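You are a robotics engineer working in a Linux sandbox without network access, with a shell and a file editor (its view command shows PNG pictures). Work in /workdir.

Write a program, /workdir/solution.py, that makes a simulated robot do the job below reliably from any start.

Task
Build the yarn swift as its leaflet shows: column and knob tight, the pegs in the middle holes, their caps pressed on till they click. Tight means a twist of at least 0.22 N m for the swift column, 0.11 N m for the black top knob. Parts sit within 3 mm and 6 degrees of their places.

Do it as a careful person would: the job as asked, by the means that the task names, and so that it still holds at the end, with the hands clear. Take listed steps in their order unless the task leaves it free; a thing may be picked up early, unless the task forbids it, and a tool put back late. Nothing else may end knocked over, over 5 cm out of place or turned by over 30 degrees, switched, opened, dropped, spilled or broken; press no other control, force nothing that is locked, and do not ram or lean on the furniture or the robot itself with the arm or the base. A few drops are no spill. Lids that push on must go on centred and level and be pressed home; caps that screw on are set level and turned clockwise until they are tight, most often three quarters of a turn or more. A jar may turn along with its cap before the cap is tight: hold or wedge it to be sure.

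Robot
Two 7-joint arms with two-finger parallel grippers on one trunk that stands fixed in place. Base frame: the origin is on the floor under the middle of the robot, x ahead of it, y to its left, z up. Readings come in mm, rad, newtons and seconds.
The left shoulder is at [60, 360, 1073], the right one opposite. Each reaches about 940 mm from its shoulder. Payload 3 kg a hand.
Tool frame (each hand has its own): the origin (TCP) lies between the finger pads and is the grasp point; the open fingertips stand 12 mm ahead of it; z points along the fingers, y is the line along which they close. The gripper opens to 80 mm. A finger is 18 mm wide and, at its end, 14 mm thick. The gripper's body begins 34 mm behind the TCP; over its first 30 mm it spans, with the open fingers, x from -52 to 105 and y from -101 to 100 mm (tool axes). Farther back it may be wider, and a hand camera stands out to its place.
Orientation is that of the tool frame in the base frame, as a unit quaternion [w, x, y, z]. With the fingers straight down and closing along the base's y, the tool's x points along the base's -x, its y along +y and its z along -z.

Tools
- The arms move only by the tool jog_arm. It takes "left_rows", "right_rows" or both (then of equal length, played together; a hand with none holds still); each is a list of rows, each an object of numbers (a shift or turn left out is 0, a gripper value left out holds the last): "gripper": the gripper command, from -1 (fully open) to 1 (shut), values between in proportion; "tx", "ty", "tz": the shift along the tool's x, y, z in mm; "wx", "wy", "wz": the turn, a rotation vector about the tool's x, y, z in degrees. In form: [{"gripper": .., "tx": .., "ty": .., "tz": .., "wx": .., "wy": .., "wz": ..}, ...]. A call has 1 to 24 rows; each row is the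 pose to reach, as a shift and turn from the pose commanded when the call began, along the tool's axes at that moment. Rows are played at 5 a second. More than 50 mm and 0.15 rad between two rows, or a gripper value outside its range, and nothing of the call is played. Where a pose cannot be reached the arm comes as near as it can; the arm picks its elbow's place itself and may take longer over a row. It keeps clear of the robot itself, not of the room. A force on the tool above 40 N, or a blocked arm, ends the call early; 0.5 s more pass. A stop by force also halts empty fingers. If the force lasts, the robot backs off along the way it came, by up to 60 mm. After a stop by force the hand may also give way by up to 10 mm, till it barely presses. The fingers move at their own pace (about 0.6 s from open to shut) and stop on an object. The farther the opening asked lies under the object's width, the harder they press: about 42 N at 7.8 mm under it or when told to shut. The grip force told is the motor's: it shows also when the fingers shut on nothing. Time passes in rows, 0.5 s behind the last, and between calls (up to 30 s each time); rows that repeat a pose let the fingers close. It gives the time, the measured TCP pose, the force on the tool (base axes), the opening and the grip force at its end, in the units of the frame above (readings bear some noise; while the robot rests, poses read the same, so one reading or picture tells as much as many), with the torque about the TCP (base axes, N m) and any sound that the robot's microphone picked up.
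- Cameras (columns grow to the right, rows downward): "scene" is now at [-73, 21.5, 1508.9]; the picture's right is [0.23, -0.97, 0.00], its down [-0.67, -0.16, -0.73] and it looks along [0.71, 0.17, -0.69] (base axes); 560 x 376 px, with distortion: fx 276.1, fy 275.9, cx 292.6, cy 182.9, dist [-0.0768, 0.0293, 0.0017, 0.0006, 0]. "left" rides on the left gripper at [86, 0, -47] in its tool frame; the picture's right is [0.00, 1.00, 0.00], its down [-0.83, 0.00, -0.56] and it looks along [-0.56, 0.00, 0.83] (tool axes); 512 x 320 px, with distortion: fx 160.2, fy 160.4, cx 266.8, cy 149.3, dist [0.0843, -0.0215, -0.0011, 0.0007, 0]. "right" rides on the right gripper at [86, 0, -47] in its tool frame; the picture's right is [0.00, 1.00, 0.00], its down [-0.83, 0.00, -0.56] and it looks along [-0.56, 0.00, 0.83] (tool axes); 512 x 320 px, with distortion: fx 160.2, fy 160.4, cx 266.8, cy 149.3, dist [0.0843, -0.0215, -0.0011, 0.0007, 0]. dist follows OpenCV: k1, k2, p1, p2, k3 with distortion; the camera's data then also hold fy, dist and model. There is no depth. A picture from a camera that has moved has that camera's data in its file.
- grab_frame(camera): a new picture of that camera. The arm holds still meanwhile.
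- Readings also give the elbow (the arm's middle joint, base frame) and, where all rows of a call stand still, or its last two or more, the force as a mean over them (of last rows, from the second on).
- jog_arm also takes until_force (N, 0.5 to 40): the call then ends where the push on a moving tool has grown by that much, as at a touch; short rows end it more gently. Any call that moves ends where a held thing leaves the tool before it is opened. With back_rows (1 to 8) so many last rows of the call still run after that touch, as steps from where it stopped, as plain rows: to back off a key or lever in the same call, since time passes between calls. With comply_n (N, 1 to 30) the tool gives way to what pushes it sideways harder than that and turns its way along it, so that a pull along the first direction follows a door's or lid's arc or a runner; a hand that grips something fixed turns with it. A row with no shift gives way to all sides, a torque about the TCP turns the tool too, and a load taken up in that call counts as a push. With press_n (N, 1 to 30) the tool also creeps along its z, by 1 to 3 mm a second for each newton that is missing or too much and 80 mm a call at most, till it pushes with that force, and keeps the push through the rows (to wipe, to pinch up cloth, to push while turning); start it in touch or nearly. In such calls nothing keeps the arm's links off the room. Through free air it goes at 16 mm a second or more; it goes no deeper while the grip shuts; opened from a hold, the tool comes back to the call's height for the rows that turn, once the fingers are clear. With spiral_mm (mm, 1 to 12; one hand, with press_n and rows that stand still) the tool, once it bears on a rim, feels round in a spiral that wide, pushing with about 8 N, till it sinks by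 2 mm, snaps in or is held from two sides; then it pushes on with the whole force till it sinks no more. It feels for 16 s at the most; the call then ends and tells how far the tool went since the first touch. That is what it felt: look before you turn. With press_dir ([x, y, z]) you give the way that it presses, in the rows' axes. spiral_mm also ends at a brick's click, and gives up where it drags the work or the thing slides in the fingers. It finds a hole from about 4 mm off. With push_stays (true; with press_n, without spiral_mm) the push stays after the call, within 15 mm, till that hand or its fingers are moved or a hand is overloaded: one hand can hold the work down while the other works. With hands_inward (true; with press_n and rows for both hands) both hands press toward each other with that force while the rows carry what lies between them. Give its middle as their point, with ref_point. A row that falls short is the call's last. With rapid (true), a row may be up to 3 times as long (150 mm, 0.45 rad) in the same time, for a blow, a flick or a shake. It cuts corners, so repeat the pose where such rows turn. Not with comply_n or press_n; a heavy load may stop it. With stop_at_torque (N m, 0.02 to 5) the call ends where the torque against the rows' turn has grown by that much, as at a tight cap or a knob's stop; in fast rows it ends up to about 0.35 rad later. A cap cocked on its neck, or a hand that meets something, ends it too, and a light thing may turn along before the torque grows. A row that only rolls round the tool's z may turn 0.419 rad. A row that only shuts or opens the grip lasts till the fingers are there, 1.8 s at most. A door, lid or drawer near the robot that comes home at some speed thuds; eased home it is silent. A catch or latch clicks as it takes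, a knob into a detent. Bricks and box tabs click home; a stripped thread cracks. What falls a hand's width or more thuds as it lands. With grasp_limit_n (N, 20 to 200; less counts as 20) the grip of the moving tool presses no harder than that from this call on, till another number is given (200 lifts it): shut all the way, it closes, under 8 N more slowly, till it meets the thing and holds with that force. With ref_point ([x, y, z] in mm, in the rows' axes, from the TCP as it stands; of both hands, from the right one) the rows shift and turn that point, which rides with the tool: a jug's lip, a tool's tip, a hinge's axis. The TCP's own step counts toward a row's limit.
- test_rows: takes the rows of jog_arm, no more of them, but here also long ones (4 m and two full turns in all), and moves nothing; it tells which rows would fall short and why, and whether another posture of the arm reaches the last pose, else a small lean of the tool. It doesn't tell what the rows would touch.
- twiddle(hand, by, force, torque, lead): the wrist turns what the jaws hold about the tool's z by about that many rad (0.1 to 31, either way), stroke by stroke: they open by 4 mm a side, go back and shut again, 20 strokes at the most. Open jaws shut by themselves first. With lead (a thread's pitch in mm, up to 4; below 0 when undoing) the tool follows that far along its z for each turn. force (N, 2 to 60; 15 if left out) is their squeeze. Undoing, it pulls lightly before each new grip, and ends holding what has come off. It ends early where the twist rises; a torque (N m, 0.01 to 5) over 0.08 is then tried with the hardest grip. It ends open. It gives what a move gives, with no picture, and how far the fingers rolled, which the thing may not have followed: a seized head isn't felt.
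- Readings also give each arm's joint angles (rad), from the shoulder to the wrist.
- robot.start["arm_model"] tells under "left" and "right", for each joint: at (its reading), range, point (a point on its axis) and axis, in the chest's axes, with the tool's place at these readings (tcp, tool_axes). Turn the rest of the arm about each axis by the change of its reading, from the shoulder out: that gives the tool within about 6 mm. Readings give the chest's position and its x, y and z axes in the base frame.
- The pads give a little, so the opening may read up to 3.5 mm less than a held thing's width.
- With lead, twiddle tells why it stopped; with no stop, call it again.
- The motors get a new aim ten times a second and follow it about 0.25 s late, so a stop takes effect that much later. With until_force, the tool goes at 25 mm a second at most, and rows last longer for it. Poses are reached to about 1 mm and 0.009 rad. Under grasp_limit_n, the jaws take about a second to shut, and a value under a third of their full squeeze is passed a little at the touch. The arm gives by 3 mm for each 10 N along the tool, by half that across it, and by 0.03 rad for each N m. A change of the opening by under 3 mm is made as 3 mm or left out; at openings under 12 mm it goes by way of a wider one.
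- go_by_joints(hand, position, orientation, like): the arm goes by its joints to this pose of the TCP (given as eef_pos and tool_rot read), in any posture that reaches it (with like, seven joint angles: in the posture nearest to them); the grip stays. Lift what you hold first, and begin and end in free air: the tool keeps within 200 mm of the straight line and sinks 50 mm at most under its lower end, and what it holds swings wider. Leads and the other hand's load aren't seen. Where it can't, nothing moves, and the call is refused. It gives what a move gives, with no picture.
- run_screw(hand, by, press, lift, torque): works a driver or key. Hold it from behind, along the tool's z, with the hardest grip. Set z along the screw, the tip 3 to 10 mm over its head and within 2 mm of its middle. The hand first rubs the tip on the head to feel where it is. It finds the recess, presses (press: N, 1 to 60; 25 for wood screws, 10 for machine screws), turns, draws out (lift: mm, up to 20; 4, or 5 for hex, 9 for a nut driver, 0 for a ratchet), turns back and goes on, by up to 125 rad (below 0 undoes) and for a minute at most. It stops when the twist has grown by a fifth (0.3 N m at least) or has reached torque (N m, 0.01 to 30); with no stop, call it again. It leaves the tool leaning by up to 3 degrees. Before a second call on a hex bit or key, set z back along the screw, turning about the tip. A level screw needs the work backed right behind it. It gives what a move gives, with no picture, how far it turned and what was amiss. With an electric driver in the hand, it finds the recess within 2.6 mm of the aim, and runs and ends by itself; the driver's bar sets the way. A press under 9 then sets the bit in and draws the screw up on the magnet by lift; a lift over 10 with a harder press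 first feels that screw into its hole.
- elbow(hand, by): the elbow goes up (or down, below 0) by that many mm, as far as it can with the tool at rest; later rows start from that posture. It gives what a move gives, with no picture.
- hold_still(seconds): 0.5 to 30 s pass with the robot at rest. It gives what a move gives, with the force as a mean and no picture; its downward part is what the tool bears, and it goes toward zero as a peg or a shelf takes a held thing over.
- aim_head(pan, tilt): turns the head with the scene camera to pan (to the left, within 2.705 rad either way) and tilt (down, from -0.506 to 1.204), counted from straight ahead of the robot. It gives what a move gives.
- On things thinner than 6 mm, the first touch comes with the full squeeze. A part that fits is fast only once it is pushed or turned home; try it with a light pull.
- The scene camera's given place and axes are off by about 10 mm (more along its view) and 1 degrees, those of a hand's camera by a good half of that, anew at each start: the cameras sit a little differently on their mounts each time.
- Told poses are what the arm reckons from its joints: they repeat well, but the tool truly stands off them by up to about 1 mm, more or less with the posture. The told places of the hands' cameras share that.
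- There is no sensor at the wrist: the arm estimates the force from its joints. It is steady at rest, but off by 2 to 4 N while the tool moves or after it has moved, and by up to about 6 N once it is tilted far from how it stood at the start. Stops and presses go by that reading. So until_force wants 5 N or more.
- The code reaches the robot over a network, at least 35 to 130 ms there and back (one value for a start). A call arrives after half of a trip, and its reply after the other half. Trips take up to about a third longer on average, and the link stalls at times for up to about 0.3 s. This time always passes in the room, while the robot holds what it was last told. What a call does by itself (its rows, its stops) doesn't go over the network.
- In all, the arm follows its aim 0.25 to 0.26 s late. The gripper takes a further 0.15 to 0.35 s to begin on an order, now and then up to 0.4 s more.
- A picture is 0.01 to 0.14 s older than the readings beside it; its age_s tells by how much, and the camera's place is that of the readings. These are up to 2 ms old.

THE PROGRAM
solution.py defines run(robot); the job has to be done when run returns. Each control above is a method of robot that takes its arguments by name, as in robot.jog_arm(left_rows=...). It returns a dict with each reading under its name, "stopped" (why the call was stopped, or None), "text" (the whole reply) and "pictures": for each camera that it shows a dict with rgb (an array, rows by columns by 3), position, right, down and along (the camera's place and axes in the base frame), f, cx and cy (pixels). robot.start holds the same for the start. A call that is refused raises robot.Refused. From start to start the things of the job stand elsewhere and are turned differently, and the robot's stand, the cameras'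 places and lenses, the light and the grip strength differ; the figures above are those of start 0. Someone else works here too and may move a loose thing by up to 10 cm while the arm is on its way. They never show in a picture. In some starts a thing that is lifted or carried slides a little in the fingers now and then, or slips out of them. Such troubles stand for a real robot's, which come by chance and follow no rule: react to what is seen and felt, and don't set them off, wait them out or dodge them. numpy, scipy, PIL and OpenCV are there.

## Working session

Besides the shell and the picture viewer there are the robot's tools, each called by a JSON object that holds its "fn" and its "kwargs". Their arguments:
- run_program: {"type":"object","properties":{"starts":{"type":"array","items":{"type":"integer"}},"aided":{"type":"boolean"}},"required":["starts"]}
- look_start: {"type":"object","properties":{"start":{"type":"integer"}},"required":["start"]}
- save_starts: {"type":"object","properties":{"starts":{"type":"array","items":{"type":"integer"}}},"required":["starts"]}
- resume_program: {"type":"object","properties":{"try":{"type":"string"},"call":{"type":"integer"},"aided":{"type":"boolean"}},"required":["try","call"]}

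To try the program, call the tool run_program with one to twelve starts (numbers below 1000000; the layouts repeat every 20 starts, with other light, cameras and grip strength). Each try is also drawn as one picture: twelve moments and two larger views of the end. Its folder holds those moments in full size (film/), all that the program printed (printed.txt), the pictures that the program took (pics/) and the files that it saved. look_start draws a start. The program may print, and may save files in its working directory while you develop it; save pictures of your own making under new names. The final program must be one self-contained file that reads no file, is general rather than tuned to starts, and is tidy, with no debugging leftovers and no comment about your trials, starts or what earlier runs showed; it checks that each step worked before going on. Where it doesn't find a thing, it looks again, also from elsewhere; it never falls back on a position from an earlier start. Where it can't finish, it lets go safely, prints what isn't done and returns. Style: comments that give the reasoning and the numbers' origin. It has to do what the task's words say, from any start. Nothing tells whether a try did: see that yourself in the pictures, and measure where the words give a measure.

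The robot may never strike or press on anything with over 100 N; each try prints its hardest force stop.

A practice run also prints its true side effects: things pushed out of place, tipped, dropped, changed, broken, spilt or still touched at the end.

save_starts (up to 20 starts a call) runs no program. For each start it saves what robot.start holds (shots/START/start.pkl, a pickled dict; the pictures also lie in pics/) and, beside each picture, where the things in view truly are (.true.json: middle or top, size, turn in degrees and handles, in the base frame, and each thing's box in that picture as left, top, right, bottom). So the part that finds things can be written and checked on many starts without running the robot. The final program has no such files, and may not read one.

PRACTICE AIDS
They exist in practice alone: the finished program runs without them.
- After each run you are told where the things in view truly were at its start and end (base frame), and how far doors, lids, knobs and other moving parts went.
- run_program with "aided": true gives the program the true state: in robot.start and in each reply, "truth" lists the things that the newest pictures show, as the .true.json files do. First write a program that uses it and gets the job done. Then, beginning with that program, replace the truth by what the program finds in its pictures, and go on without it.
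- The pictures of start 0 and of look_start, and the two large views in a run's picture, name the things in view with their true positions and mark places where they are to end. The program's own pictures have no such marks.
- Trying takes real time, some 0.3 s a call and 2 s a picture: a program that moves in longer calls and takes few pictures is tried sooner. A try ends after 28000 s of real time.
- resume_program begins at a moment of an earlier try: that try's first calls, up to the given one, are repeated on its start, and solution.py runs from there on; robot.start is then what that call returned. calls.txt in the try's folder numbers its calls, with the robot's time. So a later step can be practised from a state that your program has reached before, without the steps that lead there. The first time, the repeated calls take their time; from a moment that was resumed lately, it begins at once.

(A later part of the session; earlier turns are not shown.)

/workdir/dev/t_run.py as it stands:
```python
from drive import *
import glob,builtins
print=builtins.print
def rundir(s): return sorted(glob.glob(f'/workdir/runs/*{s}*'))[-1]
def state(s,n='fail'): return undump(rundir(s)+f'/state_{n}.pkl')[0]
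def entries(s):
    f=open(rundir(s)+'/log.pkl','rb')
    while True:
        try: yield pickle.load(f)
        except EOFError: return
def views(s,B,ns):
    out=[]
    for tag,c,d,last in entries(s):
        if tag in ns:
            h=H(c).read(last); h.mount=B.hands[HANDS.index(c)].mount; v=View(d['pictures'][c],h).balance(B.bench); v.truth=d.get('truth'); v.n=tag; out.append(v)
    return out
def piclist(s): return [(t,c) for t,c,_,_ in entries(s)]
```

```bash
cd /workdir && cat src/i_plan.py
```

```text
# ---------------------------------------------------------------------------- planning

# The leaflet's steps, with each part's seats in the studded foot's frame.  The heights follow
# from the parts: feet 22, column 40, ring 6, arms 20; the knob stops on the spindle's shoulder.
SEATS = {STUDDED_FOOT: [flat(0, 0, 0, 0)], CROSS_FOOT: [flat(0, 0, math.pi / 2, 0)],
         COLUMN: [flat(0, 0, 0, 22)], RING: [flat(0, 0, 0, 62)], PALE_ARM: [flat(0, 0, 0, 68)],
         DARK_ARM: [flat(0, 0, math.pi / 2, 68)], WASHER: [flat(0, 0, 0, 88)],
         KNOB: [flat(0, 0, 0, 93)],
         PEG: [flat(*PEG_CIRCLE * heading(a)[:2], a, 76) for a in QUARTERS],
         CAP: [flat(*PEG_CIRCLE * heading(a)[:2], a, 148) for a in QUARTERS]}
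ORDER = list(SEATS)
YAWS = np.arange(24) * 15 * DEG
TURNS = np.array([flat(0, 0, yaw, 0) for yaw in YAWS])
TILTS = (0, -8, -13, -18, -23, -30, -37, -43, 10, 18, 25, 31, 37, 43, 47, 51)    # degrees
DRAG_LEANS = ((0, 0), (-20, 0), (20, 0), (35, 0), (0, 12), (0, -12))    # tilt and roll in degrees
SPOTS = box_points(range(30, 360, 20), range(30, 650, 20), [0])
WIDE = 44.0    # an opening that clears the column's and the knob's rims by 5 a side
LIFT = 40.0    # takes the swift's feet over any part that lies on the bench
TIP_LEAN = 22 * DEG    # leaves the palm's low end 20 over the bench


@functools.cache
def grips(kind):
    """Upright tool poses that hold a part fit for mounting, in the part's frame."""
    return TURNS[::12 if kind.is_bar else 1] @ tool_pose((0, 0, kind.grip_height), 0)


def leaning_grip(kind, tilt, stretch):
    """A grip on a round part by a hand that leans, to reach farther or to clear something.  The
    part stays 4.5 inside the pads' edges; with `stretch` it is as far out as that allows."""
    c, s = math.cos(tilt), abs(math.sin(tilt))
    height = max(kind.grip_height, 12 * c + 9 * s + 0.5)
    top = kind.band[1]
    # These count outward from the fingertip's lowest corner.
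    middle, least = 9 * c - 12 * s, 4.5 * (1 - s)
    most = min(18 * c - 4.5, (top - 4 - (height - 12 * c - 9 * s)) * c / (s + 1e-6))
    out = max(least, most if stretch else min(middle, most))
    return tool_pose(((out - middle) * (1 if tilt > 0 else -1), 0, height), 0, tilt)


@functools.cache
def moving_grips(kind):
    """Ways to take a part just to move it: (how, tool poses in its frame, their costs)."""
    if not kind.is_bar:
        styles = [(leaning_grip(kind, tilt * DEG, stretch), abs(tilt) + 25 * stretch)
                  for tilt in TILTS for stretch in (False, True)]
        turns = np.array([flat(0, 0, yaw, 0) for yaw in np.arange(0, 360, 3) * DEG])
        return [("carry", *zip(*[(turns @ grip, cost) for grip, cost in styles]))]
    # Where the hand has no room at a bar's middle, it takes it farther out or leaning, with the
    # fingertips 10 under its top.  The bar would swing in such a grip, so it is dragged.
    end, drags = kind.size[0] / 2 - 6, []
    places = [x for x in np.linspace(-end, end, 21) if abs(x) > 22]    # clear of the notch
    for x, (tilt, roll) in itertools.product(places, DRAG_LEANS):
        tips = tool_pose((x, 0, kind.size[2] - 10 + 9 * abs(math.sin(tilt * DEG))), 0, tilt * DEG)
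        drags.append((tips @ pose(rotation=rot((roll * DEG, 0, 0))) @ pose((0, 0, -12)),
                      40 + abs(x) / 3 + abs(tilt) + 5 * abs(roll)))
    return [("carry", [TURNS[::12] @ tool_pose((0, 0, 13), 0)], [0]),
            ("drag", *zip(*[(TURNS[::12] @ grip, cost) for grip, cost in drags]))]


def rightings(kind, lean, inner):
    """The ways to turn a tumbled part that is held with the tool tilted by `inner` to its axis:
    a name for the way, its cost and the lean that is left.  Close to the bench the hand tilts
    from -15 to 47 degrees, but to -47 with its camera beyond the edge.  Up to 37 degrees a part
    rights itself, unless it is a peg; one that is upside down is first laid on its side."""
    most = 80 if kind.size[2] > 50 else 47
    for goal, least in itertools.product((0, 90) if lean > 110 * DEG else (0,), (-15, -47)):
        last = np.clip(inner / DEG - math.copysign(goal, inner), least, most)
        left = last - inner / DEG
        if abs(left) - goal <= (8 if goal else 0 if kind is PEG else 37):
            yield ("carry", goal, last < -15), 3 * abs(left) - 2 * goal, left * DEG


@functools.cache
def tumbled_grips(kind, lean):
    """Ways to take a round part that lies on its side or upside down.  It is righted by a hand
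    that is tilted one way to take it and the other way to let it go.  Where there is no room for
    that, it is first shifted as it lies."""
    low, high, rest = kind.band[0] + 4, kind.band[1] - 4, resting(kind, lean)
    ways = collections.defaultdict(list)
    for z, tilt, turn in itertools.product({high, low, min(max(kind.grip_height, low), high)},
                                           np.multiply(TILTS, DEG),
                                           range(24) if lean == math.pi else (0, 12)):
        corner = np.array([-9 * np.sign(tilt), 0, 12])    # the fingertip's lowest one
        sunk = -apply(tool_pose((0, 0, 0), 0, tilt), corner)[2]
        share = max(1 - (apply(rest, z * UP)[2] - 1.5) / sunk, 0)
        inner = wrap(tilt + (lean if turn == 12 else -lean))
        grip = tool_pose(z * UP, YAWS[turn], inner) @ pose(-share * corner)
        cost = abs(tilt) / DEG + abs(z - kind.grip_height)
        ways["shift", "across"].append((grip[None], cost, rest))
        # Near the wall the palm may only fit askew; the shutting fingers then swivel the part.
        for askew in (-35, -20, 20, 35) if z == kind.grip_height > 50 else ():
            turned = inv(rest) @ swung(rest @ grip, apply(rest, z * UP), askew * DEG)
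            ways["swivel",].append((turned[None], 150 + cost + 2 * abs(askew), rest))
        for name, extra, left in rightings(kind, lean, inner):
            release = resting(kind, left) @ flat(0, 0, -YAWS[turn], 0)
            tips = apply(release @ grip, finger_points(kind.grip_width))[:, 2].min()
            ways[name].append((grip[None], cost + extra, raised(release, max(1.5 - tips, 0))))
    for yaw, tilt in itertools.product(YAWS[6::12], TILTS if kind.size[2] < 50 else ()):
        grip = inv(rest) @ tool_pose(Thing(kind, rest).middle + 4 * UP, yaw, tilt * DEG)
        ways["shift", "by its ends"].append((grip[None], 30 + abs(tilt), rest))
    return [(name[0], *zip(*found)) for name, found in ways.items()]


@functools.cache
def tipping_grips(kind, side):
    """Ways to right a bar that lies on one of its sides.  The palm is too wide for the hand to
    roll that far, so the bar is only set on its edge and then pushed over."""
    (_, width, height), rest = kind.size, resting(kind, side * math.pi / 2)
    tipped = pose((0, -side * width / 2, 0), rot((-side * TIP_LEAN, 0, 0)))
    release = tipped @ pose((0, -side * height / 2, 0)) @ rest
    # Beside the notch, with the fingertips 14 under its top: less, and it slips away under them.
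    places = [end * x for x in range(30, 81, 10) for end in (1, -1)]
    styles = [inv(rest) @ TURNS[::12] @ tool_pose((x, 0, width - 2), 0) for x in places]
    return [("tip", styles, np.abs(places), [release] * len(places))]


def ways_to_move(thing):
    """As moving_grips, however a thing lies, and with its poses over the place where it goes."""
    kind, lean = thing.kind, tilt_of(thing.pose)
    if not kind.is_bar and lean > 45 * DEG:
        return tumbled_grips(kind, lean)
    if lean > 45 * DEG:
        return tipping_grips(kind, np.sign(thing.pose[2, 1])) * (lean < 135 * DEG)
    ways = moving_grips(kind)
    if kind.is_bar and thing.fallen:
        # Up to 80 off its middle, the pads still hold a bar against its own weight.
        places = list(itertools.product(range(-80, 81, 10), (13, 19, 24), (0, -15, 15, 30)))
        ways = [("carry", [TURNS[::12] @ tool_pose((x, 0, z), 0, t * DEG) for x, z, t in places],
                 np.abs(places).sum(1))]
    return [(*way, [np.eye(4)] * len(way[1])) for way in ways]


def on_bench(bench, poses, points):
    spread = (inv(bench.frame) @ poses)[:, :2] @ np.insert(points, 3, 1, axis=1).T
    return (spread.min((1, 2)) > 0) & (spread[:, 1].max(1) < TABLE_WIDTH)


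def opening_for(kind, bench):
    return kind.grip_width + 8 + 3 * bench.margin


@dataclass
class Move:
    hand: Hand
    thing: Thing
    target: Thing        # the same part where it is to go
    opening: float
    start: np.ndarray    # the tool's pose at either end
    end: np.ndarray
    how: str             # "mount", "carry", "shift", "swivel", "tip", "drag" or "lift"
    release: np.ndarray = field(default_factory=lambda: np.eye(4))    # the part over its target

    def way(self):
        """Poses of the part and of the tool wherever the move has them down at the bench."""
        start, end = self.thing.pose, self.target.pose
        if self.how != "drag":
            return np.array([level_frame(self.target, 0)]), np.array([self.start, self.end])
        turn = wrap(yaw_of(end) - yaw_of(start))
        way = np.array([shifted(swung(start, start[:3, 3], f * turn), f * (end - start)[:3, 3])
                        for f in np.linspace(0, 1, 18)])
        return way, way @ inv(start) @ self.start


class Plan:
    """Decides what to do next.  The bench is crowded and partly beyond an upright hand's reach,
    so it looks ahead to each part's turn; a part that couldn't be mounted from where it lies
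    is first moved to where it can."""

    def __init__(self, bench, hands, fixed, loose, seats):
        self.bench, self.hands = bench, hands
        self.fixed, self.loose, self.seats = fixed, loose, seats
        self.known = {}    # mounting moves, by what stands on the bench

    def after(self, move):
        plan = copy.copy(self)
        plan.loose = [thing for thing in self.loose if thing is not move.thing]
        if move.how == "mount":
            plan.fixed = self.fixed + [move.target]
            plan.seats = [seat for seat in self.seats if seat is not move.target]
        else:
            plan.loose.append(move.target)
        return plan

    def things_at(self, kind):
        """What else stands there at a kind's turn; of pegs and caps, any may be the last."""
        step, many = ORDER.index(kind), len(SEATS[kind]) > 1
        return (self.fixed + [seat for seat in self.seats if ORDER.index(seat.kind) < step + many]
                + [thing for thing in self.loose if ORDER.index(thing.kind) > step - many])

    def placings(self, seat, room):
        """For each hand that can work at a seat, the tool's pose there."""
        kind = seat.kind
        if kind.is_bar:
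            wings = ground(kind, 6, 1)
            if room.riding(seat.pose[None], wings[np.abs(wings[:, 0]) > 34], 1)[0] < 0:
                return {}
        poses = raised(seat.pose, 14 if kind in (CROSS_FOOT, DARK_ARM) else 3) @ grips(kind)
        # The camera judges sideways offsets best, and along the arms the fingers can feel.
        askew = 4 * np.abs(TURNS[:, 1, 0]) if kind in (PEG, CAP) else 0.0
        ends = {hand: room.best(hand, poses, opening_for(kind, self.bench), askew)
                for hand in self.hands}
        return {hand: end for hand, end in ends.items() if end is not None}

    def in_the_way(self, kind, poses, margin):
        """Where a part would lie on the ground of feet that are laid before its turn."""
        feet = [seat for seat in self.seats if seat.kind in ORDER[:min(2, ORDER.index(kind))]]
        return Room(self.bench, feet).riding(poses, ground(kind, margin, 1), 1) < 0

    def mounts(self, kind, things):
        """Moves that mount as many parts of a kind as possible, each on a seat of its own."""
        room, opening = Room(self.bench, self.things_at(kind)), opening_for(kind, self.bench)
        seats = [(seat, self.placings(seat, room)) for seat in self.seats if seat.kind is kind]
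        covered = self.in_the_way(kind, np.array([thing.pose for thing in things]), 5)
        options = []
        for thing, is_covered in zip(things, covered):
            poses = level_frame(thing, kind.grip_height) @ grips(kind)
            starts = {hand: room.best(hand, poses, opening)
                      for hand in self.hands if not (is_covered or thing.fallen)}
            options.append([[Move(hand, thing, seat, opening, starts[hand], end, "mount")
                             for hand, end in ends.items() if starts.get(hand) is not None]
                            for seat, ends in seats])
        return max(([row[k][0] for row, k in zip(options, order) if row[k]]
                    for order in itertools.permutations(range(len(seats)), len(things))), key=len)

    def ready(self):
        """The mounting moves that will be possible as things lie now."""
        moves = []
        for kind in ORDER:
            things = [thing for thing in self.loose if thing.kind is kind]
            key = frozenset([*self.things_at(kind), *things, len(things)])
            if things and key not in self.known:
                self.known[key] = self.mounts(kind, things)
            moves += self.known[key] if things else []
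        return moves

    def waiting(self):
        ready = {move.thing for move in self.ready()}
        return sorted((thing for thing in self.loose if thing not in ready),
                      key=lambda thing: ORDER.index(thing.kind))

    def holds(self, thing, others):
        """The best ways for each hand to move a thing from among others, as (cost, move without
        its end), and the room that they fit in.  The margin is given up if need be."""
        ways = ways_to_move(thing)
        for bench in (self.bench, self.bench.tight):
            room, found = Room(bench, [other for other in others if other is not thing]), []
            for hand, (how, styles, costs, releases) in itertools.product(self.hands, ways):
                opening = opening_for(thing.kind, bench) + 12 * (how == "swivel")
                poses = (thing.pose @ np.array(styles)).reshape(-1, 4, 4)
                good = room.usable(hand, poses, opening, 2 * bench.margin).reshape(len(styles), -1)
                cost = np.array(costs)[:, None] + 5 * cramped(good, 5 * (not thing.kind.is_bar))
                cost = np.where(good, cost, np.inf).ravel()
                for k in np.argsort(cost)[:4 if how == "drag" or thing.fallen else 1]:
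                    if cost[k] < np.inf:
                        found.append((cost[k], Move(hand, thing, None, opening, poses[k].copy(),
                                                    None, how, releases[k // good.shape[1]])))
            if found:
                break
        return found, room

    def spot_costs(self, thing, poses, room):
        """How bad each place is for a thing: far, cramped, in the way or useless at its turn."""
        kind = thing.kind
        cost = np.linalg.norm(poses[:, :3, 3] - thing.place, axis=1) / 4
        for margin, penalty in ((5, np.inf), (14, 60), (24, 30)):
            points, live = ground(kind, margin, 1), np.isfinite(cost)
            cost[live] += np.where((room.riding(poses[live], points, 1) < 0)
                                   | ~on_bench(self.bench, poses[live], points), penalty, 0)
        live = np.isfinite(cost)
        later = Room(self.bench, [other for other in self.things_at(kind) if other is not thing])
        taken = [move.target for move in self.ready() if move.thing is not thing]
        seats = [seat for seat in self.seats if seat.kind is kind and seat not in taken]
        tools = (poses[live, None] @ grips(kind)).reshape(-1, 4, 4)
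        ways = sum((later.clear(hand, tools, opening_for(kind, self.bench) + 4, 15.0)
                    for hand in {hand for seat in seats for hand in self.placings(seat, later)}),
                   np.zeros(len(tools))).reshape(-1, len(grips(kind))).mean(1)
        cost[live] += (np.where(ways > 0, 150 * np.maximum(0.3 - ways, 0), 500)
                       + 700 * self.in_the_way(kind, poses[live], 12))
        return cost

    def lying_costs(self, thing, poses, room):
        """The same for a tumbled part that is only shifted: it may roll a little, and has to be
        righted from there."""
        kind, lean = thing.kind, tilt_of(thing.pose)
        points, cost = ground(kind, kind.size[2] / 2 + 8, 1, 3), np.full(len(poses), np.inf)
        free = (room.riding(poses, points, 1) > 0) & on_bench(self.bench, poses, 1.5 * points)
        takes = np.vstack([grip for how, styles, *_ in tumbled_grips(kind, lean)
                           for grip in styles if how == "carry"])
        takes = resting(kind, lean) @ takes[::math.ceil(len(takes) / 8)]
        tools = (poses[free, None] @ takes).reshape(-1, 4, 4)
        ways = sum(room.usable(hand, tools, opening_for(kind, self.bench) + 8, 20.0)
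                   for hand in self.hands).reshape(-1, len(takes)).mean(1)
        cost[free] = np.where(ways > 0, 600 - 100 * ways, np.inf)
        return cost + np.linalg.norm(poses[:, :3, 3] - thing.place, axis=1) / 4

    def relays(self, thing, spacing):
        """Moves of a thing to free places that lie that far apart, the most promising first."""
        kind = thing.kind
        holds, room = self.holds(thing, self.fixed + self.loose)
        if not holds:
            return
        places = apply(self.bench.frame, SPOTS).repeat(len(YAWS), 0)
        turns = np.tile(wrap(YAWS), len(SPOTS))

        def on_the_way(chosen, share):
            poses = np.tile(np.eye(4), (len(places[chosen]), 1, 1))
            yaws = yaw_of(thing.pose) + share * turns[chosen]
            poses[:, :3, :3] = Rotation.from_rotvec(np.outer(yaws, UP)).as_matrix()
            poses[:, :3, 3] = thing.place + share * (places[chosen] - thing.place)
            return poses

        poses = on_the_way(slice(None), 1.0)
        alike = poses.reshape(len(SPOTS), -1, 4, 4)[:, :12 if kind.is_bar else 1]
        upright = self.spot_costs(thing, alike.reshape(-1, 4, 4), room).reshape(len(SPOTS), -1)
        upright = np.tile(upright, len(YAWS) // upright.shape[1]).ravel()
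        lying = functools.cache(lambda: self.lying_costs(thing, poses, room))
        costs, held = [], [move.release @ inv(thing.pose) @ move.start for _, move in holds]
        for (extra, move), grip in zip(holds, held):
            hand, dragged = move.hand, move.how == "drag"
            cost = lying() if move.how in ("shift", "swivel") else upright
            good = np.isfinite(cost) & (np.abs(turns) < (1.6 if dragged else 4))
            good[good] = room.usable(hand, poses[good] @ grip, move.opening, 10.0)
            for share in np.arange(0.06, 1, 0.06) if dragged else ():
                # At first the bar may still be touching something.
                way, points = on_the_way(good, share), ground(kind, -5 * (share < 0.2), 1)
                good[good] = (room.clear(hand, way @ grip, move.opening, 0.0)
                              & (room.riding(way, points, 0) > 0))
            costs.append(np.where(good, cost + extra + (10 + 30 * dragged) * np.abs(turns), np.inf))
        costs = np.array(costs)
        while np.isfinite(costs.min()):
            k, place = np.unravel_index(costs.argmin(), costs.shape)
            move = replace(holds[k][1], end=poses[place] @ held[k])
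            move.target = Thing(kind, poses[place].copy())
            if move.how in ("shift", "swivel"):
                move.target.pose, move.release = poses[place] @ move.release, np.eye(4)
            yield move
            costs[:, np.linalg.norm(places - places[place], axis=1) < spacing] = np.inf

    def allows(self, move, thing):
        """Whether a move can be made with that thing standing by."""
        room, (way, tools) = Room(self.bench.tight, [thing]), move.way()
        return (room.clear(move.hand, tools, move.opening + 4, 0.0).all()
                and room.riding(way, ground(move.thing.kind, 4, 1), 0).min() > 0)

    def gain(self, *moves):
        """How many fewer parts wait after these moves."""
        return len(self.waiting()) - len(functools.reduce(Plan.after, moves, self).waiting())

    def remedy(self, thing):
        """Moves of a thing, one or else two, after which fewer parts wait."""
        for move in itertools.islice(self.relays(thing, 50), 3):
            if self.gain(move) > 0:
                return [move]
        for move in itertools.islice(self.relays(thing, 80), 3):
            for second in itertools.islice(self.after(move).relays(move.target, 50), 1):
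                if self.gain(move, second) > 0:
                    return [move, second]
        return []

    def without(self, things):
        plan = copy.copy(self)
        plan.loose = [thing for thing in self.loose if thing not in things]
        return plan

    def ways_for(self, thing):
        """The moves that make a thing ready: none if it is, None if there are none."""
        return [] if thing not in self.waiting() else self.remedy(thing) or None

    def make_room(self, thing):
        """A move of one of the parts that keep a thing waiting.  They are found by taking all
        others off in thought and putting back each one that still leaves a way."""
        blockers = sorted((t for t in self.loose if t is not thing and not t.racked),
                          key=lambda other: -apart(other.pose, thing.pose))
        moves = self.without(blockers).ways_for(thing)
        if moves is None:
            return None
        for other in list(blockers):
            plan = self.without([t for t in blockers if t is not other])
            still = all(self.allows(move, other) for move in moves) and plan.serves(moves, thing)
            again = moves if still else plan.ways_for(thing)
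            if again is not None:
                moves = again
                blockers.remove(other)
        for other in reversed(blockers):
            plan = self.without([t for t in blockers if t is not other])
            for move in itertools.islice(self.relays(other, 45), 25):
                if (all(self.allows(later, move.target) for later in moves)
                        and plan.gain(move, *moves) > 0 and self.gain(move) >= 0):
                    return move
        return None

    def serves(self, moves, thing):
        """Whether a thing is ready after these moves of it."""
        plan = functools.reduce(Plan.after, moves, self)
        return (moves[-1].target if moves else thing) not in plan.waiting()

    def next_move(self):
        waiting = self.waiting()
        mount = next((move for move in self.ready() if move.thing.kind is self.seats[0].kind), None)
        hops = []
        for thing in waiting:
            moves = [] if thing.racked else self.remedy(thing)
            if len(moves) == 1 or moves and thing.fallen:
                return moves[0]
            hops.append(moves)
        # The others may go on waiting, as the bench empties, unless this step builds over them.
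        for thing, moves in zip(waiting, hops):
            if mount is None or not self.holds(thing, self.fixed + [mount.target])[0]:
                move = moves[0] if moves else self.make_room(thing)
                if move:
                    return move
        rescues = (move for thing in waiting if thing.fallen for move in self.relays(thing, 50))
        return mount or next(rescues, None)

    def places_for(self, built):
        """Shifts by which the swift could be carried off, each with the plan after it."""
        bars = np.vstack([apply(bar.pose, ground(bar.kind, 8, 1))
                          for bar in built + self.seats if bar.kind.is_bar])
        feet, rack = bars[bars[:, 2] < TABLE_Z + 20], [t for t in self.fixed if t not in built]
        room = Room(self.bench, rack + self.loose)
        for shift in (apply(self.bench.frame, SPOTS) - feet.mean(0)) * (1, 1, 0):
            way = np.array([pose(shift)] + [pose(f * shift + LIFT * UP) for f in spaced(1, 0.1)])
            if on_bench(self.bench, way[:1], feet)[0] and room.riding(way, bars, 1).min() > 0:
                fixed, seats = ([Thing(t.kind, way[0] @ t.pose, t.present) for t in things]
                                for things in (built, self.seats))
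                yield shift, Plan(self.bench, self.hands, rack + fixed, self.loose, seats)

    def burden(self, centre):
        """How many parts wait, weighed by whether a hand can take them and has room to spare."""
        return sum(1 + 3 * (not self.holds(thing, self.fixed + self.loose)[0])
                   + max(1 - math.dist(thing.place, centre) / 260, 0) for thing in self.waiting())

    def lift(self):
        """A move of the whole swift, by its knob or its spindle, to a near place where the work
        can go on.  That frees a part that has dropped close to it."""
        built = [thing for thing in self.fixed if thing.kind is not RACK]
        handles = [thing for kind in (KNOB, COLUMN) for thing in built if thing.kind is kind]
        if not handles:
            return None
        # The fingertips stay just over the highest part that the spindle carries.
        handle, flats = handles[0], (CROSS_FOOT, RING, PALE_ARM, WASHER)
        height = max(handle.kind.grip_height,
                     max(t.top for t in built if t.kind in flats) + 13 - handle.place[2])
        tools = handle.pose @ TURNS @ tool_pose((0, 0, height), 0)
        here = Room(self.bench, self.fixed + self.loose)
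        rated = [(plan.burden(built[0].place + shift) + np.linalg.norm(shift) / 1000, shift, plan)
                 for shift, plan in self.places_for(built)]
        for _, shift, plan in sorted(rated, key=lambda item: item[0])[:8]:
            there = Room(self.bench, plan.fixed + plan.loose)
            for hand in self.hands if plan.next_move() else ():
                fits = tools[there.usable(hand, shifted(tools, shift), WIDE, 20.0)]
                start = here.best(hand, fits, WIDE) if len(fits) else None
                if start is not None:
                    return Move(hand, handle, None, WIDE, start, shifted(start, shift), "lift")
        return None

    def rehearse(self, most):
        """The moves to the end, if it takes no more than that many besides mounting."""
        plan, moves = self, []
        while plan.loose:
            move = plan.next_move()
            if move is None or sum(m.how != "mount" for m in moves + [move]) > most:
                return None
            moves.append(move)
            plan = plan.after(move)
        return moves


def seats_at(site):
    return [Thing(kind, site @ seat, False) for kind in ORDER for seat in SEATS[kind]]


def choose_site(bench, hands, fixed, loose):
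    """Where to build: the place from which the job can be rehearsed in the fewest moves."""
    foot = next(thing for thing in loose if thing.kind is STUDDED_FOOT)
    grid = itertools.product(range(105, 250, 15), range(200, 540, 20), YAWS[:12])
    sites = np.array([foot.pose] + [bench.frame @ flat(x, y, yaw, 0) for x, y, yaw in grid])
    pegs = [thing for thing in loose if thing.kind is PEG]
    room = Room(bench, fixed + pegs)
    feet = [apply(SEATS[kind][0], ground(kind, 8, 1)) for kind in (STUDDED_FOOT, CROSS_FOOT)]
    arms = np.vstack([apply(SEATS[kind][0], ground(kind, 10)) for kind in (PALE_ARM, DARK_ARM)])
    sites = sites[on_bench(bench, sites, np.vstack(feet))
                  & (room.riding(sites, np.vstack([*feet, arms]), 1) > 0)]

    def reach(hand, places):
        return hand.posture(np.array([tool_pose(m[:3, 3], 0) for m in places])).slack

    # Each peg needs a hand that reaches both it and a hole.
    can = sum((reach(hand, [raised(peg.pose, 57) for peg in pegs]) > 4)[:, None, None]
              & np.array([reach(hand, sites @ raised(seat, 57)) > 8 for seat in SEATS[PEG]])
              for hand in hands)
    matched = np.any([can[range(4), order].all(0) for order in itertools.permutations(range(4))], 0)
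    sites = sites[matched & (reach(hands[0], sites) > 30)]
    # A first, rough count of the parts that would be built over.
    cost = np.linalg.norm(sites[:, :3, 3] - foot.place, axis=1) / 1000
    for thing in loose:
        step = ORDER.index(thing.kind)
        if thing.kind not in (STUDDED_FOOT, PEG):
            over = np.vstack([*feet[:step], *[arms * (1, 1, 0) + UP] * (step > 5)])
            cost += (Room(bench, [thing]).riding(sites, over, 1) < 0) * (1 + thing.kind.is_bar)
    plans = []
    for site in sites[np.argsort(cost)]:
        if len(plans) < 30 and all(apart(site, other) > 35 or abs(yaw_of(inv(other) @ site)) > 0.4
                                   for other, _ in plans):
            plans.append((site, Plan(bench, hands, fixed, loose, seats_at(site))))
    if not plans:
        raise Trouble("there is no place to build within reach of the pegs")
    plans.sort(key=lambda item: len(item[1].waiting()))
    best, most = None, 12
    for count, (site, plan) in enumerate(plans):
        if best is not None and (len(plan.waiting()) > most or count > 5):
            break
        moves = plan.rehearse(most)
        if moves:
            best, most = site, len(moves) - len(loose) - 1
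    return plans[0][0] if best is None else best
```

```bash
cd /workdir && ls runs/069_start1022 && wc -l runs/069_start1022/calls.txt && cut -c1-200 runs/069_start1022/calls.txt | sed -n 1,12p && ls runs/069_start1022/pics | wc -l && cat dev/t_plan.py dev/t_cov.py dev/stub_nat.py dev/stub_x.py
```

```text
calls.txt
film
film.png
pics
printed.txt
solution.py
699 runs/069_start1022/calls.txt
1 2.0 s jog_arm
2 4.3 s jog_arm
3 4.4 s grab_frame
4 9.0 s jog_arm
5 9.0 s grab_frame
6 11.3 s jog_arm
7 11.4 s grab_frame
8 13.8 s jog_arm
9 13.9 s grab_frame
10 16.1 s jog_arm
11 16.1 s grab_frame
12 18.2 s jog_arm
380
from t_sv import *
from t_b2 import O
import os
class R0:
    def __init__(s,d): s.start=d
def layout(s):
    f=f'lay{s%20}.pkl'
    if not os.path.exists(f):
        d=glob.glob(f'/workdir/runs/*_start{120+s%20}')[-1]; L=pickle.load(open(d+'/log.pkl','rb')); o=O[s%20]; fr=flat(*o[:2],o[2]*DEG)
        T=[t for t in true_things(*[x[2].get('truth') for x in L[::-1]]) if (inv(fr)@t.pose)[1,3]<680]
        pickle.dump((fr,[(t.kind.name,t.pose) for t in T],{k:v for k,v in L[0][2].items() if k!='pictures'}),open(f,'wb'))
    fr,T,st=pickle.load(open(f,'rb')); T=[Thing(K[n],p) for n,p in T]
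    P=np.array([t.place for t in T if t.kind is PEG])
    return Bench(fr,leaflet_on(fr,13*DEG),2.0),[Hand(R0(st),h) for h in HANDS],[rack_of(T)],T
def show(B,m):
    f=lambda p:'%d,%d'%tuple((inv(B.frame)@p)[:2,3])
    if m.how=='mount': return m.hand.name[0].upper()
    return '[%s %s %s t%d %s>%s]'%(m.hand.name[0],m.how,m.thing.kind.name[:5],round(180-tilt_of(m.start)/DEG),f(m.thing.pose),f(m.target.pose))
CL={'orange':(230,120,30),'pale':(240,220,150),'brown':(120,60,40),'white':(255,255,255),'black':(0,0,0),'brass':(200,170,0),'green':(0,170,0),None:(220,220,220)}
def picture(B,things,site=None,moves=(),k=.55):
    im=np.full((int(560*k),int(720*k),3),110,np.uint8); P=lambda p:tuple(((np.array([695,510])-apply(inv(B.frame),p)[[1,0]])*k).astype(int).tolist())
    cv2.rectangle(im,P(apply(B.frame,(0,0,0))),P(apply(B.frame,(500,670,0))),(150,150,150),-1)
    def dr(t,th):
        l,w,_=t.kind.size
        if t.kind.is_bar or t.kind is LEAFLET:
            c=np.array([P(apply(t.pose,(a*l/2,b*w/2,0))) for a,b in((1,1),(1,-1),(-1,-1),(-1,1))]); cv2.fillConvexPoly(im,c,CL[t.kind.colour]) if th<0 else cv2.polylines(im,[c],True,CL[t.kind.colour],1)
        else: cv2.circle(im,P(t.place),int(w/2*k),CL[t.kind.colour],th)
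    for t in [B.leaflet]+things: dr(t,-1)
    if site is not None:
        for t in seats_at(site):
            if t.kind.is_bar: dr(t,1)
    for m in moves:
        if m.how!='mount': dr(m.target,1); cv2.line(im,P(m.thing.place),P(m.target.place),(255,0,0) if m.hand.name=='left' else (0,0,255),1)
    return im
if __name__=='__main__':
  for s in map(int,sys.argv[1:]):
    B,hands,fixed,T=layout(s); t0=time.time(); site=choose_site(B,hands,fixed,T); t1=time.time()-t0; moves=[]
    if site is None: print(s,len(T),'NO SITE %.0fs'%t1,flush=True)
    else:
        moves=Plan(B,hands,fixed,T,seats_at(site)).rehearse(20); r=inv(B.frame)@site
        print(s,'%.0fs'%t1,'site %d,%d,%d'%(*r[:2,3],round(yaw_of(r)/DEG)),''.join(show(B,m) for m in moves),flush=True)
    im=picture(B,fixed+T,site,moves); cv2.putText(im,str(s),(5,20),0,.6,(255,255,0),2); cv2.imwrite(f'/workdir/view/p{s:02d}.png',im[...,::-1])
# offline: can the planner finish after a part has dropped at a random place?
from t_run import *
import re
def cases():
    for d in sorted(glob.glob('/workdir/runs/038_start*')):
        for l in open(d+'/out.txt'):
            m=re.match(r'#(\d+) t=\d+ (l|r) (mount|carry) (.*) t-?\d+ (-?\d+),(-?\d+)>(-?\d+),(-?\d+)',l)
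            if m and os.path.exists(f'{d}/state_{m[1]}.pkl'): yield d,int(m[1]),m[4],np.array([int(x) for x in m.groups()[4:]]).reshape(2,2)
def make(seed,kinds):
    rng=np.random.default_rng(seed); C=[c for c in cases() if c[2].split()[-1] in kinds]
    d,n,name,ab=C[rng.integers(len(C))]; B=undump(f'{d}/state_{n}.pkl')[0]; B.swift.settle(); fr=B.bench.frame
    t=min((t for t in B.loose() if t.kind.name==name),key=lambda t:math.dist(apply(inv(fr),t.place)[:2],ab[0])); k=t.kind
    B.things.remove(t); room=Room(B.bench.tight,[x for x in B.things if x.place[2]<TABLE_Z+30])
    while 1:
        D=np.linalg.norm(ab[1]-ab[0])+1; p=ab[0]+(ab[1]-ab[0])*min(rng.uniform(0,200)/D,1)+rng.normal(0,35,2)
        lean=rng.choice({PEG:[90],CAP:[0,90,180],KNOB:[0,90,180],COLUMN:[0,90,90]}.get(k,[0]))*DEG
        m=fr@flat(*p,rng.uniform(0,6.28),0)@resting(k,lean); P=apply(m,k.shape.points[::7]); P[:,2]=TABLE_Z+1
        if room.riding(np.eye(4)[None],P,0)[0]>0 and on_bench(B.bench,np.eye(4)[None],P)[0] and p[0]<365: break
    t=Thing(k,m); B.things.append(t); loose=B.loose()
    return B,t,Plan(B.bench,B.hands,[x for x in B.things if x not in loose],loose,B.swift.empty_seats()),'%s/%d %s l%d @%d,%d r%d'%(d[-3:],n,name[-6:],lean/DEG,*p,apart(m,B.swift.foot.pose))
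def play(B,plan):
    out=[]
    while plan.loose and len(out)<45:
        m=plan.next_move() or plan.lift()
        if m is None: return False,out,plan
        if m.how=='lift':
            s=pose((m.end-m.start)[:3,3]); mv=lambda T:[t if t.kind is RACK else Thing(t.kind,s@t.pose,t.present) for t in T]
            plan=Plan(plan.bench,plan.hands,mv(plan.fixed),plan.loose,mv(plan.seats)); out.append('LIFT%d'%np.linalg.norm(s[:3,3])); continue
        out.append('.' if m.how=='mount' else m.how[0].upper() if m.thing.fallen else m.how[0]); plan=plan.after(m)
    return not plan.loose,out,plan
if __name__=='__main__':
    for seed in range(int(sys.argv[1]),int(sys.argv[2])):
        B,t,plan,name=make(seed,sys.argv[3].split(',')); t0=time.time(); ok,out,plan=play(B,plan)
        print(seed,'ok  ' if ok else 'FAIL',name,''.join(out),'%.0fs'%(time.time()-t0),flush=True)
        if not ok:
            import t_plan
            im=t_plan.picture(B.bench,[x for x in plan.fixed+plan.loose if tilt_of(x.pose)<.7],None,k=.5); P=lambda p:tuple(((np.array([695,510])-apply(inv(B.bench.frame),p)[[1,0]])*.5).astype(int).tolist())
            for x in plan.loose:
                if tilt_of(x.pose)>.7: cv2.line(im,P(x.place),P(apply(x.pose,(0,0,x.kind.size[2]))),(255,0,255),int(x.kind.size[0]/2)); cv2.circle(im,P(x.place),2,(0,0,0),-1)
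            cv2.putText(im,'%d %s'%(seed,t.kind.name),(5,20),0,.6,(255,255,0),2); cv2.imwrite(f'/workdir/view/c{seed:04d}.png',im[...,::-1])
import sys
sys.path.insert(0,'/workdir/dev')
from drive import drive
def run(robot):
    drive(robot, verb=('fit','feel'), troubles=10)
import sys
sys.path.insert(0,'/workdir/dev')
from drive import *
def run(robot):
    r,B=resume(robot,'/workdir/runs/067_start228/state_82.pkl',('fit','feel'))
    for k in range(12):
        try: B.step()
        except Trouble as t: B.unsure=True
        if any(t.kind is COLUMN and not t.fallen for t in B.things): break
```

```bash
cd /workdir && cat src/l_skills.py src/j_swift.py
```

```text
# ---------------------------------------------------------------------------- handling parts

HIGH = 135.0       # an empty hand looks round from here, over any part that stands on the bench
HOVER = 14.0       # over a part's first contact; this clears the spindle's thread, 9 long
BLOCKED = 1.3      # the arm gives 0.3 mm per N, so this lag behind the aim means about 4 N
TOUCH = 12.0       # N, well over the 6 N by which the arm's force reading can be off
# Heights over its seat where a part first meets the swift and where the fingers have it in.
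# The arms rock 8 mm down under a peg or cap, so those show a miss only when taken deeper.
ENTRIES = {STUDDED_FOOT: (0, 0), CROSS_FOOT: (23, 9.5), COLUMN: (12, 5), RING: (31, 0.5),
           PALE_ARM: (25, 0.5), DARK_ARM: (20, 11), WASHER: (5, 0.5), KNOB: (9, 6),
           PEG: (12, -1), CAP: (8, -4)}
CIRCLES = [[radius * heading(k * math.pi / 4) for k in range(10)] for radius in (1, 1.7, 2.5)]
ASIDES = [(x, y, 0) for x, y in ((0, 0), (1.8, 0), (-1.8, 0), (0, 1.3), (0, -1.3), (3.5, 0),
                                 (-3.5, 0))]


class Changed(Trouble):
    """Things don't lie as was planned for, but it is known how they do."""


def holding(hand, part_pose, near):
    """The tool's pose that puts its load at a pose, as near to another as symmetry allows."""
    tool = part_pose @ inv(hand.load.pose)
    turn = yaw_and_lean(near)[0] - yaw_and_lean(tool)[0]
    if hand.load.kind.is_bar:
        turn = round(turn / math.pi) * math.pi
    return swung(tool, part_pose[:3, 3], turn)


def peg_slide(view, peg):
    """How far a held peg has slid down.  Its lower end hardly shows against the pale arm, but its
    side is plain up to the shoulder, 72.7 high: there the log brightness changes by 0.28 or more
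    within a millimetre, and by under 0.14 on the way up."""
    eye = apply(inv(peg.pose), view.camera[:3, 3])
    arc = [7 * heading(math.atan2(eye[1], eye[0]) + a) for a in np.linspace(-0.6, 0.6, 13)]
    heights = np.arange(view.tool[2, 3] - 20 - peg.place[2], 110, 0.25)
    uv, _ = view.project(apply(peg.pose, heights[:, None, None] * UP + arc))
    light = np.log(view.sample(uv) + 10).mean(-1)
    change = np.abs(np.median(light[4:] - light[:-4], axis=1))
    first = np.argmax(change > 0.2)
    return (72.7 - heights[first + 2 + change[first:first + 8].argmax()]) * (change.max() > 0.2)


class Handler(Survey):
    """Takes parts, moves them about the bench and sets them into their seats."""

    def __init__(self, robot):
        super().__init__(robot)
        self.swift = None
        self.forgotten = []    # things that are to be searched for, where they were last

    def loose(self):
        return [t for t in self.things if t.kind is not RACK and t not in self.swift.parts]

    def forget(self, thing):
        self.things.remove(thing)
        self.forgotten.append(Thing(thing.kind, thing.pose))
        thing.present = thing not in self.swift.parts

    def lost(self, thing):
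        self.forget(thing)
        return Trouble(f"the {thing.kind.name} doesn't show where it should be")

    def fit_loose(self, views, thing, schedules):
        if thing.racked:
            pegs = [other for other in self.loose() if other.racked]
            rack = [other for other in self.things if other.kind is RACK]
            best_fit(views, [rack + pegs] + [[peg] for peg in pegs], self.scene(),
                     [LYING_FLAT] + [PLAY[PEG]] * len(pegs), schedules)
        else:
            rise = 1.5 * thing.fallen * (len(views) > 1)    # it is less sure what that lies on
            nudge(views, thing, self.scene(), LYING_FLAT + (0, 0, rise, 0, 0, 0), schedules)
            if thing.kind.is_bar:
                slide_along(views, thing, self.scene())
        return Evidence(views, thing, self.scene())

    def refit(self, views, thing):
        """Corrects a loose thing's pose, or raises Trouble if it isn't there."""
        evidence = self.fit_loose(views, thing, (FROM_NEAR, FROM_AFAR, (16, 12, *FROM_AFAR)))
        if evidence.score < 0.15 and evidence.edges < 0.5:
            raise self.lost(thing)

    def refit_swift(self, views, *checked):
        """Corrects the swift's poses, and checks that it and these parts of it are there."""
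        self.swift.fit(views, self.scene())
        found = {part: Evidence(views, part, self.scene()) for part in self.swift.built()}
        for part in checked:
            if found[part].denies():
                raise self.lost(part)
        if sum(evidence.seen * (evidence.edges - 0.3) for evidence in found.values()) < 0:
            raise Trouble("the swift doesn't show where it should be")

    def look_round(self, hand, target):
        """A picture, and a check that the other loose parts in it still lie where they did."""
        views = [self.look(hand)]
        for thing in self.loose():
            trial = Thing(thing.kind, thing.pose)
            scene = [other for other in self.scene() if other is not thing]
            nudge(views, trial, scene, LYING_FLAT / 2, [(3, 2)])
            if thing is not target and Evidence(views, trial, scene).denies():
                raise self.lost(thing)
        return views

    def grasp(self, move):
        """Takes hold of the part of a move, looking twice on the way down."""
        hand, thing, kind, planned = move.hand, move.thing, move.thing.kind, move.start
        grip = inv(level_frame(thing, kind.grip_height)) @ planned
        hover = max(25, thing.top + 22 - planned[2, 3])
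        self.go(hand, raised(planned, max(TABLE_Z + HIGH - planned[2, 3], hover + 20)),
                self.unseen_room(), move.opening)
        views, room = self.look_round(hand, thing), Room(self.bench.tight, self.room(thing).things)
        for last in (False, True):
            self.refit(views, thing)
            move.start = level_frame(thing, kind.grip_height) @ grip
            move.start[2, 3] = planned[2, 3]
            off = apart(move.start, planned)
            if off > 6 or off > 3 and not room.clear(hand, move.start[None], move.opening, 2.0)[0]:
                raise Changed(f"the {kind.name} lies a little elsewhere")
            if not last:
                hand.move(raised(move.start, hover), step=25)
                views = views * thing.fallen + [self.look(hand)]
        if not hand.glide(move.start, 5, until_force=TOUCH):
            raise Trouble(f"the fingers met something at the {kind.name}")
        hand.grip()
        if hand.stopped:    # a stop by force halts the fingers, so they start anew, a little higher
            hand.grip(move.opening)
            hand.glide(raised(move.start, 1), 2, until_force=TOUCH)
            hand.grip()
        if not (hand.holds(kind) or thing.fallen and -4 < hand.opening - kind.size[2] < 2):
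            raise Trouble(f"the fingers closed to {hand.opening:.0f} mm on the {kind.name}")

    def take(self, move):
        hand, thing = move.hand, move.thing
        self.grasp(move)
        # The pads centre the part, and square it up unless it lies tilted by itself.
        held = thing.pose if thing.fallen else level_frame(thing, thing.kind.grip_height)
        in_hand = inv(move.start) @ held
        in_hand[:3, 3] = apply(inv(hand.pose), held[:3, 3])
        in_hand[1, 3] -= Thing(thing.kind, in_hand).middle[1]
        hand.load = Thing(thing.kind, in_hand)
        self.things.remove(thing)
        self.look_at_load(hand, lifted=False)
        # Slowly at first: a peg has to come straight out of the rack.
        hand.move(raised(hand.aim, 20), step=7)

    def look_at_load(self, hand, lifted=True, shifts=True):
        """A picture, from which the load's pose in the fingers is corrected.  One camera hardly
        tells a shift along the pads from a slide down them.  So the shift is first measured
        while the part's height is known, and later pictures are searched for a slide first."""
        kind = hand.load.kind
        hand.check_load()
        view = self.look(hand)
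        load, known = view.load[0], view.load[0].pose
        group = [Thing(kind, flat(*view.tool[:2, 3], yaw_of(view.tool), view.tool[2, 3]), False),
                 load]
        turns = np.array([0.2, 1.5 if kind is PEG else 0.5, 0.5 * kind.is_bar]) * DEG
        if lifted and kind is PEG and view.tool[2, 2] < -0.99:
            load.pose = raised(known, -peg_slide(view, load))
        elif lifted:
            slid = max(view.tool[2, 3] - load.place[2] - kind.grip_height, 0)
            slides = np.arange(-slid, load.top + 12 - view.tool[2, 3], 2)
            best_fit([view], [group], self.scene(), [0.15, 0.3, 1, *turns], [(3, 2, 1.5)],
                     [{}] + [{load: raised(known, -slide)} for slide in slides])
        if abs(load.place[2] - known[2, 3]) < 1.5:
            load.pose = known
        if shifts:
            adjust([view], [group], self.scene(), [1 if lifted else 3, 0.3, 0.15, *turns])
        hand.load.pose = inv(view.tool) @ load.pose
        return view

    def put_down(self, hand, thing):
        """Notes that the hand's load has become that thing."""
        hand.load, thing.present = None, True
        self.things.append(thing)

    def withdraw(self, hand, thing):
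        """Lifts the open hand off a thing and looks back at it."""
        hand.move(drawn_in(hand, raised(hand.aim, max(35, thing.top + 22 - hand.aim[2, 3])), 1.0),
                  step=15)
        return [self.look(hand)]

    def set_down(self, move, anyhow=False):
        hand, target = move.hand, move.target
        self.go(hand, raised(holding(hand, target.pose @ move.release, move.end), 24), self.room())
        if move.thing.fallen:
            hand.check_load()
        else:
            self.look_at_load(hand)
        end = holding(hand, target.pose @ move.release, move.end)
        if target.racked:
            self.feel_in(hand, raised(end, 12), [2.5, 5], CIRCLES)
        hand.glide(raised(end, 0.3), 4, until_force=TOUCH)
        if hand.pose[2, 3] > end[2, 3] + 4 and not anyhow:
            raise Trouble(f"the {target.kind.name} met something on its way down")
        if move.how == "tip" and not anyhow:
            self.push_over(hand)
        else:
            hand.grip(move.opening)
        self.put_down(hand, target)
        return self.withdraw(hand, target)

    def push_over(self, hand):
        """Topples the bar that the leaning hand has set on an edge.  The loosened fingers go the
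        way that its top does, ahead and a little up, so that it doesn't slide instead."""
        ahead = unit(-hand.aim[:3, 2] * (1, 1, 0))
        hand.grip(hand.opening + 7)
        hand.glide(shifted(hand.aim, 28 * ahead + 8 * UP), 3, until_force=TOUCH)

    def carry(self, move):
        self.take(move)
        views = self.set_down(move)
        if move.thing.fallen:
            self.forget(move.target)    # it may have toppled or rolled
        else:
            self.refit(views, move.target)

    def drag(self, move):
        hand, thing = move.hand, move.thing
        self.grasp(move)
        tools = raised(move.way()[1], 0.7)
        arrived = hand.play([*tools, tools[-1]])
        now = raised(hand.pose @ inv(move.start) @ thing.pose, -0.7)
        thing.pose = flat(*now[:2, 3], yaw_of(now))
        hand.grip(move.opening)
        if not arrived:
            raise Trouble(f"the {thing.kind.name} met something as it was dragged")
        hand.retreat(70)
        self.refit([self.look(hand)], thing)

    def line_up(self, hand, seat, near):
        """Brings the load over its seat.  Returns the tool's pose at their first contact.  The
        load hides much of the seat, so that is seen from the side first; the last picture shows
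        both, so that the camera's and the arm's own errors cancel."""
        def contact():
            entry = apply(seat.pose, (0, 0, ENTRIES[seat.kind][0]))
            return holding(hand, flat(*entry[:2], yaw_of(seat.pose), entry[2]), near)

        room = self.room()
        sides = raised(contact(), HOVER + 20) @ np.array([pose((0, y, 0)) for y in (50, -50, 0)])
        clear = room.clear(hand, sides, hand.opening, 3.0, 5.0, hand.load_points())
        self.go(hand, sides[clear | [False, False, True]][0], room)
        views = [self.look_at_load(hand)]
        self.refit_swift(views)
        hand.move(raised(contact(), HOVER + 20), raised(contact(), HOVER), step=15)
        views.append(self.look_at_load(hand, shifts=False))    # the seat's edges would mislead
        self.refit_swift(views)
        if tilt_of(seat.pose) > 7 * DEG:
            raise Trouble(f"the seat of the {seat.kind.name} leans")
        return contact()

    def feel_in(self, hand, contact, depths, searches):
        """Lowers the load past its first contact.  Where it bears on a rim, it is led round
        under that light push till it drops in.  Returns whether it got down."""
        hand.move(raised(contact, 2), step=5)
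        for depth in depths:
            goal = raised(contact, -depth)
            hand.glide(goal, 1.5)
            for search in searches:
                if hand.lag() > BLOCKED:
                    hand.play([shifted(goal, shift) for shift in search] + [goal] * 2)
            if hand.lag() > BLOCKED:
                return False
        return True

    def insert(self, hand, seat, near):
        """Sets the load into its seat, as far as the fingers take it.  A hole takes it from
        2 mm off; after a miss the aim is varied, first the way that the camera judges worst."""
        kind = seat.kind
        for aside in ASIDES:
            contact = self.line_up(hand, seat, near) @ pose(aside)
            # However the arms are rocked, the end is reckoned from the level swift.
            depth = (ENTRIES[kind][0] - ENTRIES[kind][1]
                     + seat.place[2] - TABLE_Z - SEATS[kind][0][2, 3])
            if kind in (PEG, CAP):
                down = self.feel_in(hand, contact, [depth - 1], [])    # circles would spin the arms
            else:
                down = self.feel_in(hand, contact, np.arange(2.5, min(depth + 1, 8), 2.5), CIRCLES)
            if down:
                hand.glide(raised(contact, -depth), 4, until_force=TOUCH)
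            hand.check_load()
            if down and hand.pose[2, 3] < contact[2, 3] - depth + 2.5:
                return
            hand.move(raised(contact, HOVER), step=5)
        raise Trouble(f"the {kind.name} didn't go onto its seat")


# ---------------------------------------------------------------------------- the swift

# What each part sits on, and how far it can shift and turn there: the holes and notches are
# about 0.8 wider than what goes in them, and the arms spin and rock on the ring.
BEARERS = {CROSS_FOOT: [STUDDED_FOOT], COLUMN: [STUDDED_FOOT], RING: [COLUMN], PALE_ARM: [COLUMN],
           DARK_ARM: [PALE_ARM], WASHER: [COLUMN], KNOB: [COLUMN], PEG: [PALE_ARM, DARK_ARM],
           CAP: [PEG]}
PLAY = {kind: np.array([0.3, 0.3, 0.2, 0, 0, 0]) for kind in ORDER} | {
    STUDDED_FOOT: np.array([4, 4, 0.3, 0, 0, 3 * DEG]),
    CROSS_FOOT: np.array([0.3, 0.3, 0.2, 0, 0, DEG]),
    PALE_ARM: np.array([0.3, 0.3, 0.3, DEG, DEG, 4 * DEG]),
    DARK_ARM: np.array([0.2, 0.2, 0.2, 0, 0.5 * DEG, DEG]),
    PEG: np.array([0.3, 0.3, 0.3, 2 * DEG, 2 * DEG, 0])}
# The threads' pitches, and the turns from where a part first rests on its thread to its seat.
THREADS = {COLUMN: (1.25, 4.0), KNOB: (1.0, 6.0)}


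class Swift:
    """All seats of the swift, filled or not, each riding on the part that bears it."""

    def __init__(self, site):
        self.site, self.parts = site, seats_at(site)
        self.foot, self.bearer, self.offset = self.parts[0], {}, {}
        for part in self.parts[1:]:
            offsets = {other: apply(inv(other.pose), part.place) for other in self.parts
                       if other.kind in BEARERS[part.kind]}
            bearer = min(offsets, key=lambda other: np.abs(offsets[other][:2]) @ (1, 2))
            self.bearer[part], self.offset[part] = bearer, offsets[bearer]
        self.rise = {kind: math.prod(thread) for kind, thread in THREADS.items()}    # left to screw
        self.leaning = []    # pegs that the last fit saw wedged in their holes

    def part(self, kind):
        return next(part for part in self.parts if part.kind is kind)

    def built(self):
        return [part for part in self.parts if part.present]

    def empty_seats(self):
        return [part for part in self.parts if not part.present]

    def with_riders(self, part):
        return [part] + [rider for other in self.parts if self.bearer.get(other) is part
                         for rider in self.with_riders(other)]

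    def outermost(self):
        """The parts that nothing holds down yet."""
        built = self.built()
        return [part for part in built if part.kind in (PEG, built[-1].kind)
                and not any(rider.present for rider in self.with_riders(part)[1:])]

    def poses_if(self, part, new_pose):
        """Where a part and its riders would be if it moved."""
        change = new_pose @ inv(part.pose)
        return {rider: change @ rider.pose for rider in self.with_riders(part)}

    def settle(self):
        """Puts each part upright in the middle of its play; only turns are kept."""
        base = self.foot.pose if self.foot.present else self.site
        put(self.poses_if(self.foot, flat(*base[:2, 3], yaw_of(base))))
        for part, bearer in self.bearer.items():
            offset = self.offset[part] + part.present * self.rise.get(part.kind, 0) * UP
            turn = rot(UP * yaw_of(inv(bearer.pose) @ part.pose))
            put(self.poses_if(part, bearer.pose @ pose(offset, turn)))

    def likeliest_turn(self, views, scene, bars, movers, most):
        """The poses of some parts after that turn about the column, of up to so many degrees,
        which lays the bars best on their colours."""
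        known, rated = {part: part.pose for part in movers}, []
        for angle in np.arange(-most, most + 1, 3) * DEG:
            poses = {part: swung(m, self.foot.place, angle) for part, m in known.items()}
            put(poses)
            rated.append((sum(tint(views, bar, scene) for bar in bars) - 0.1 * abs(angle), poses))
        put(known)
        return max(rated, key=lambda item: item[0])[1]

    def fit(self, views, scene):
        """Corrects all poses.  Feet or arms that the pictures hardly bear out have probably
        turned, and such a peg probably leans."""
        def doubted(part, least=0.42):
            return Evidence(views, part, scene).denies(least)

        self.settle()
        built, schedules = self.built(), (FROM_NEAR, FROM_AFAR)
        groups, play = [self.with_riders(p) for p in built], [PLAY[p.kind] for p in built]
        best_fit(views, groups, scene, play, schedules)
        feet, arms = self.parts[:2], [self.part(PALE_ARM), self.part(DARK_ARM)]
        for bars, movers, most in ((feet, feet, 45), (arms, self.with_riders(arms[0]), 180)):
            bars = [bar for bar in bars if bar.present]
            if any(map(doubted, bars)):
                turned = self.likeliest_turn(views, scene, bars, movers, most)
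                best_fit(views, groups, scene, play, schedules, ({}, turned))
        pegs = [part for part in built if part.kind is PEG]
        for peg in pegs:
            if any(doubted(part, 0.5) for part in self.with_riders(peg) if part.present):
                # A peg pivots in the mouth of its hole, 12 over its bottom, and rises as it leans.
                leans = [pose(12 * UP, rot(lean * DEG * heading(way))) @ pose((lean / 3 - 12) * UP)
                         for lean in (7, 14) for way in YAWS[::3]]
                best_fit(views, [self.with_riders(peg)], scene, PLAY[PEG] * (3, 3, 5, 2, 2, 0),
                         [FROM_NEAR], [{}] + [self.poses_if(peg, peg.pose @ m) for m in leans])
        self.leaning = [peg for peg in pegs if tilt_of(peg.pose) > 5 * DEG
                        and Evidence(views, peg, scene).edges > 0.4]

    def askew(self):
        """How far the arms are turned: while parts are still to come, from where room was
        planned for them, and in the end from lying along the feet."""
        wanted = self.site if self.empty_seats() else self.foot.pose
        return wrap(yaw_of(self.part(PALE_ARM).pose) - yaw_of(wanted), math.pi / 2)
```

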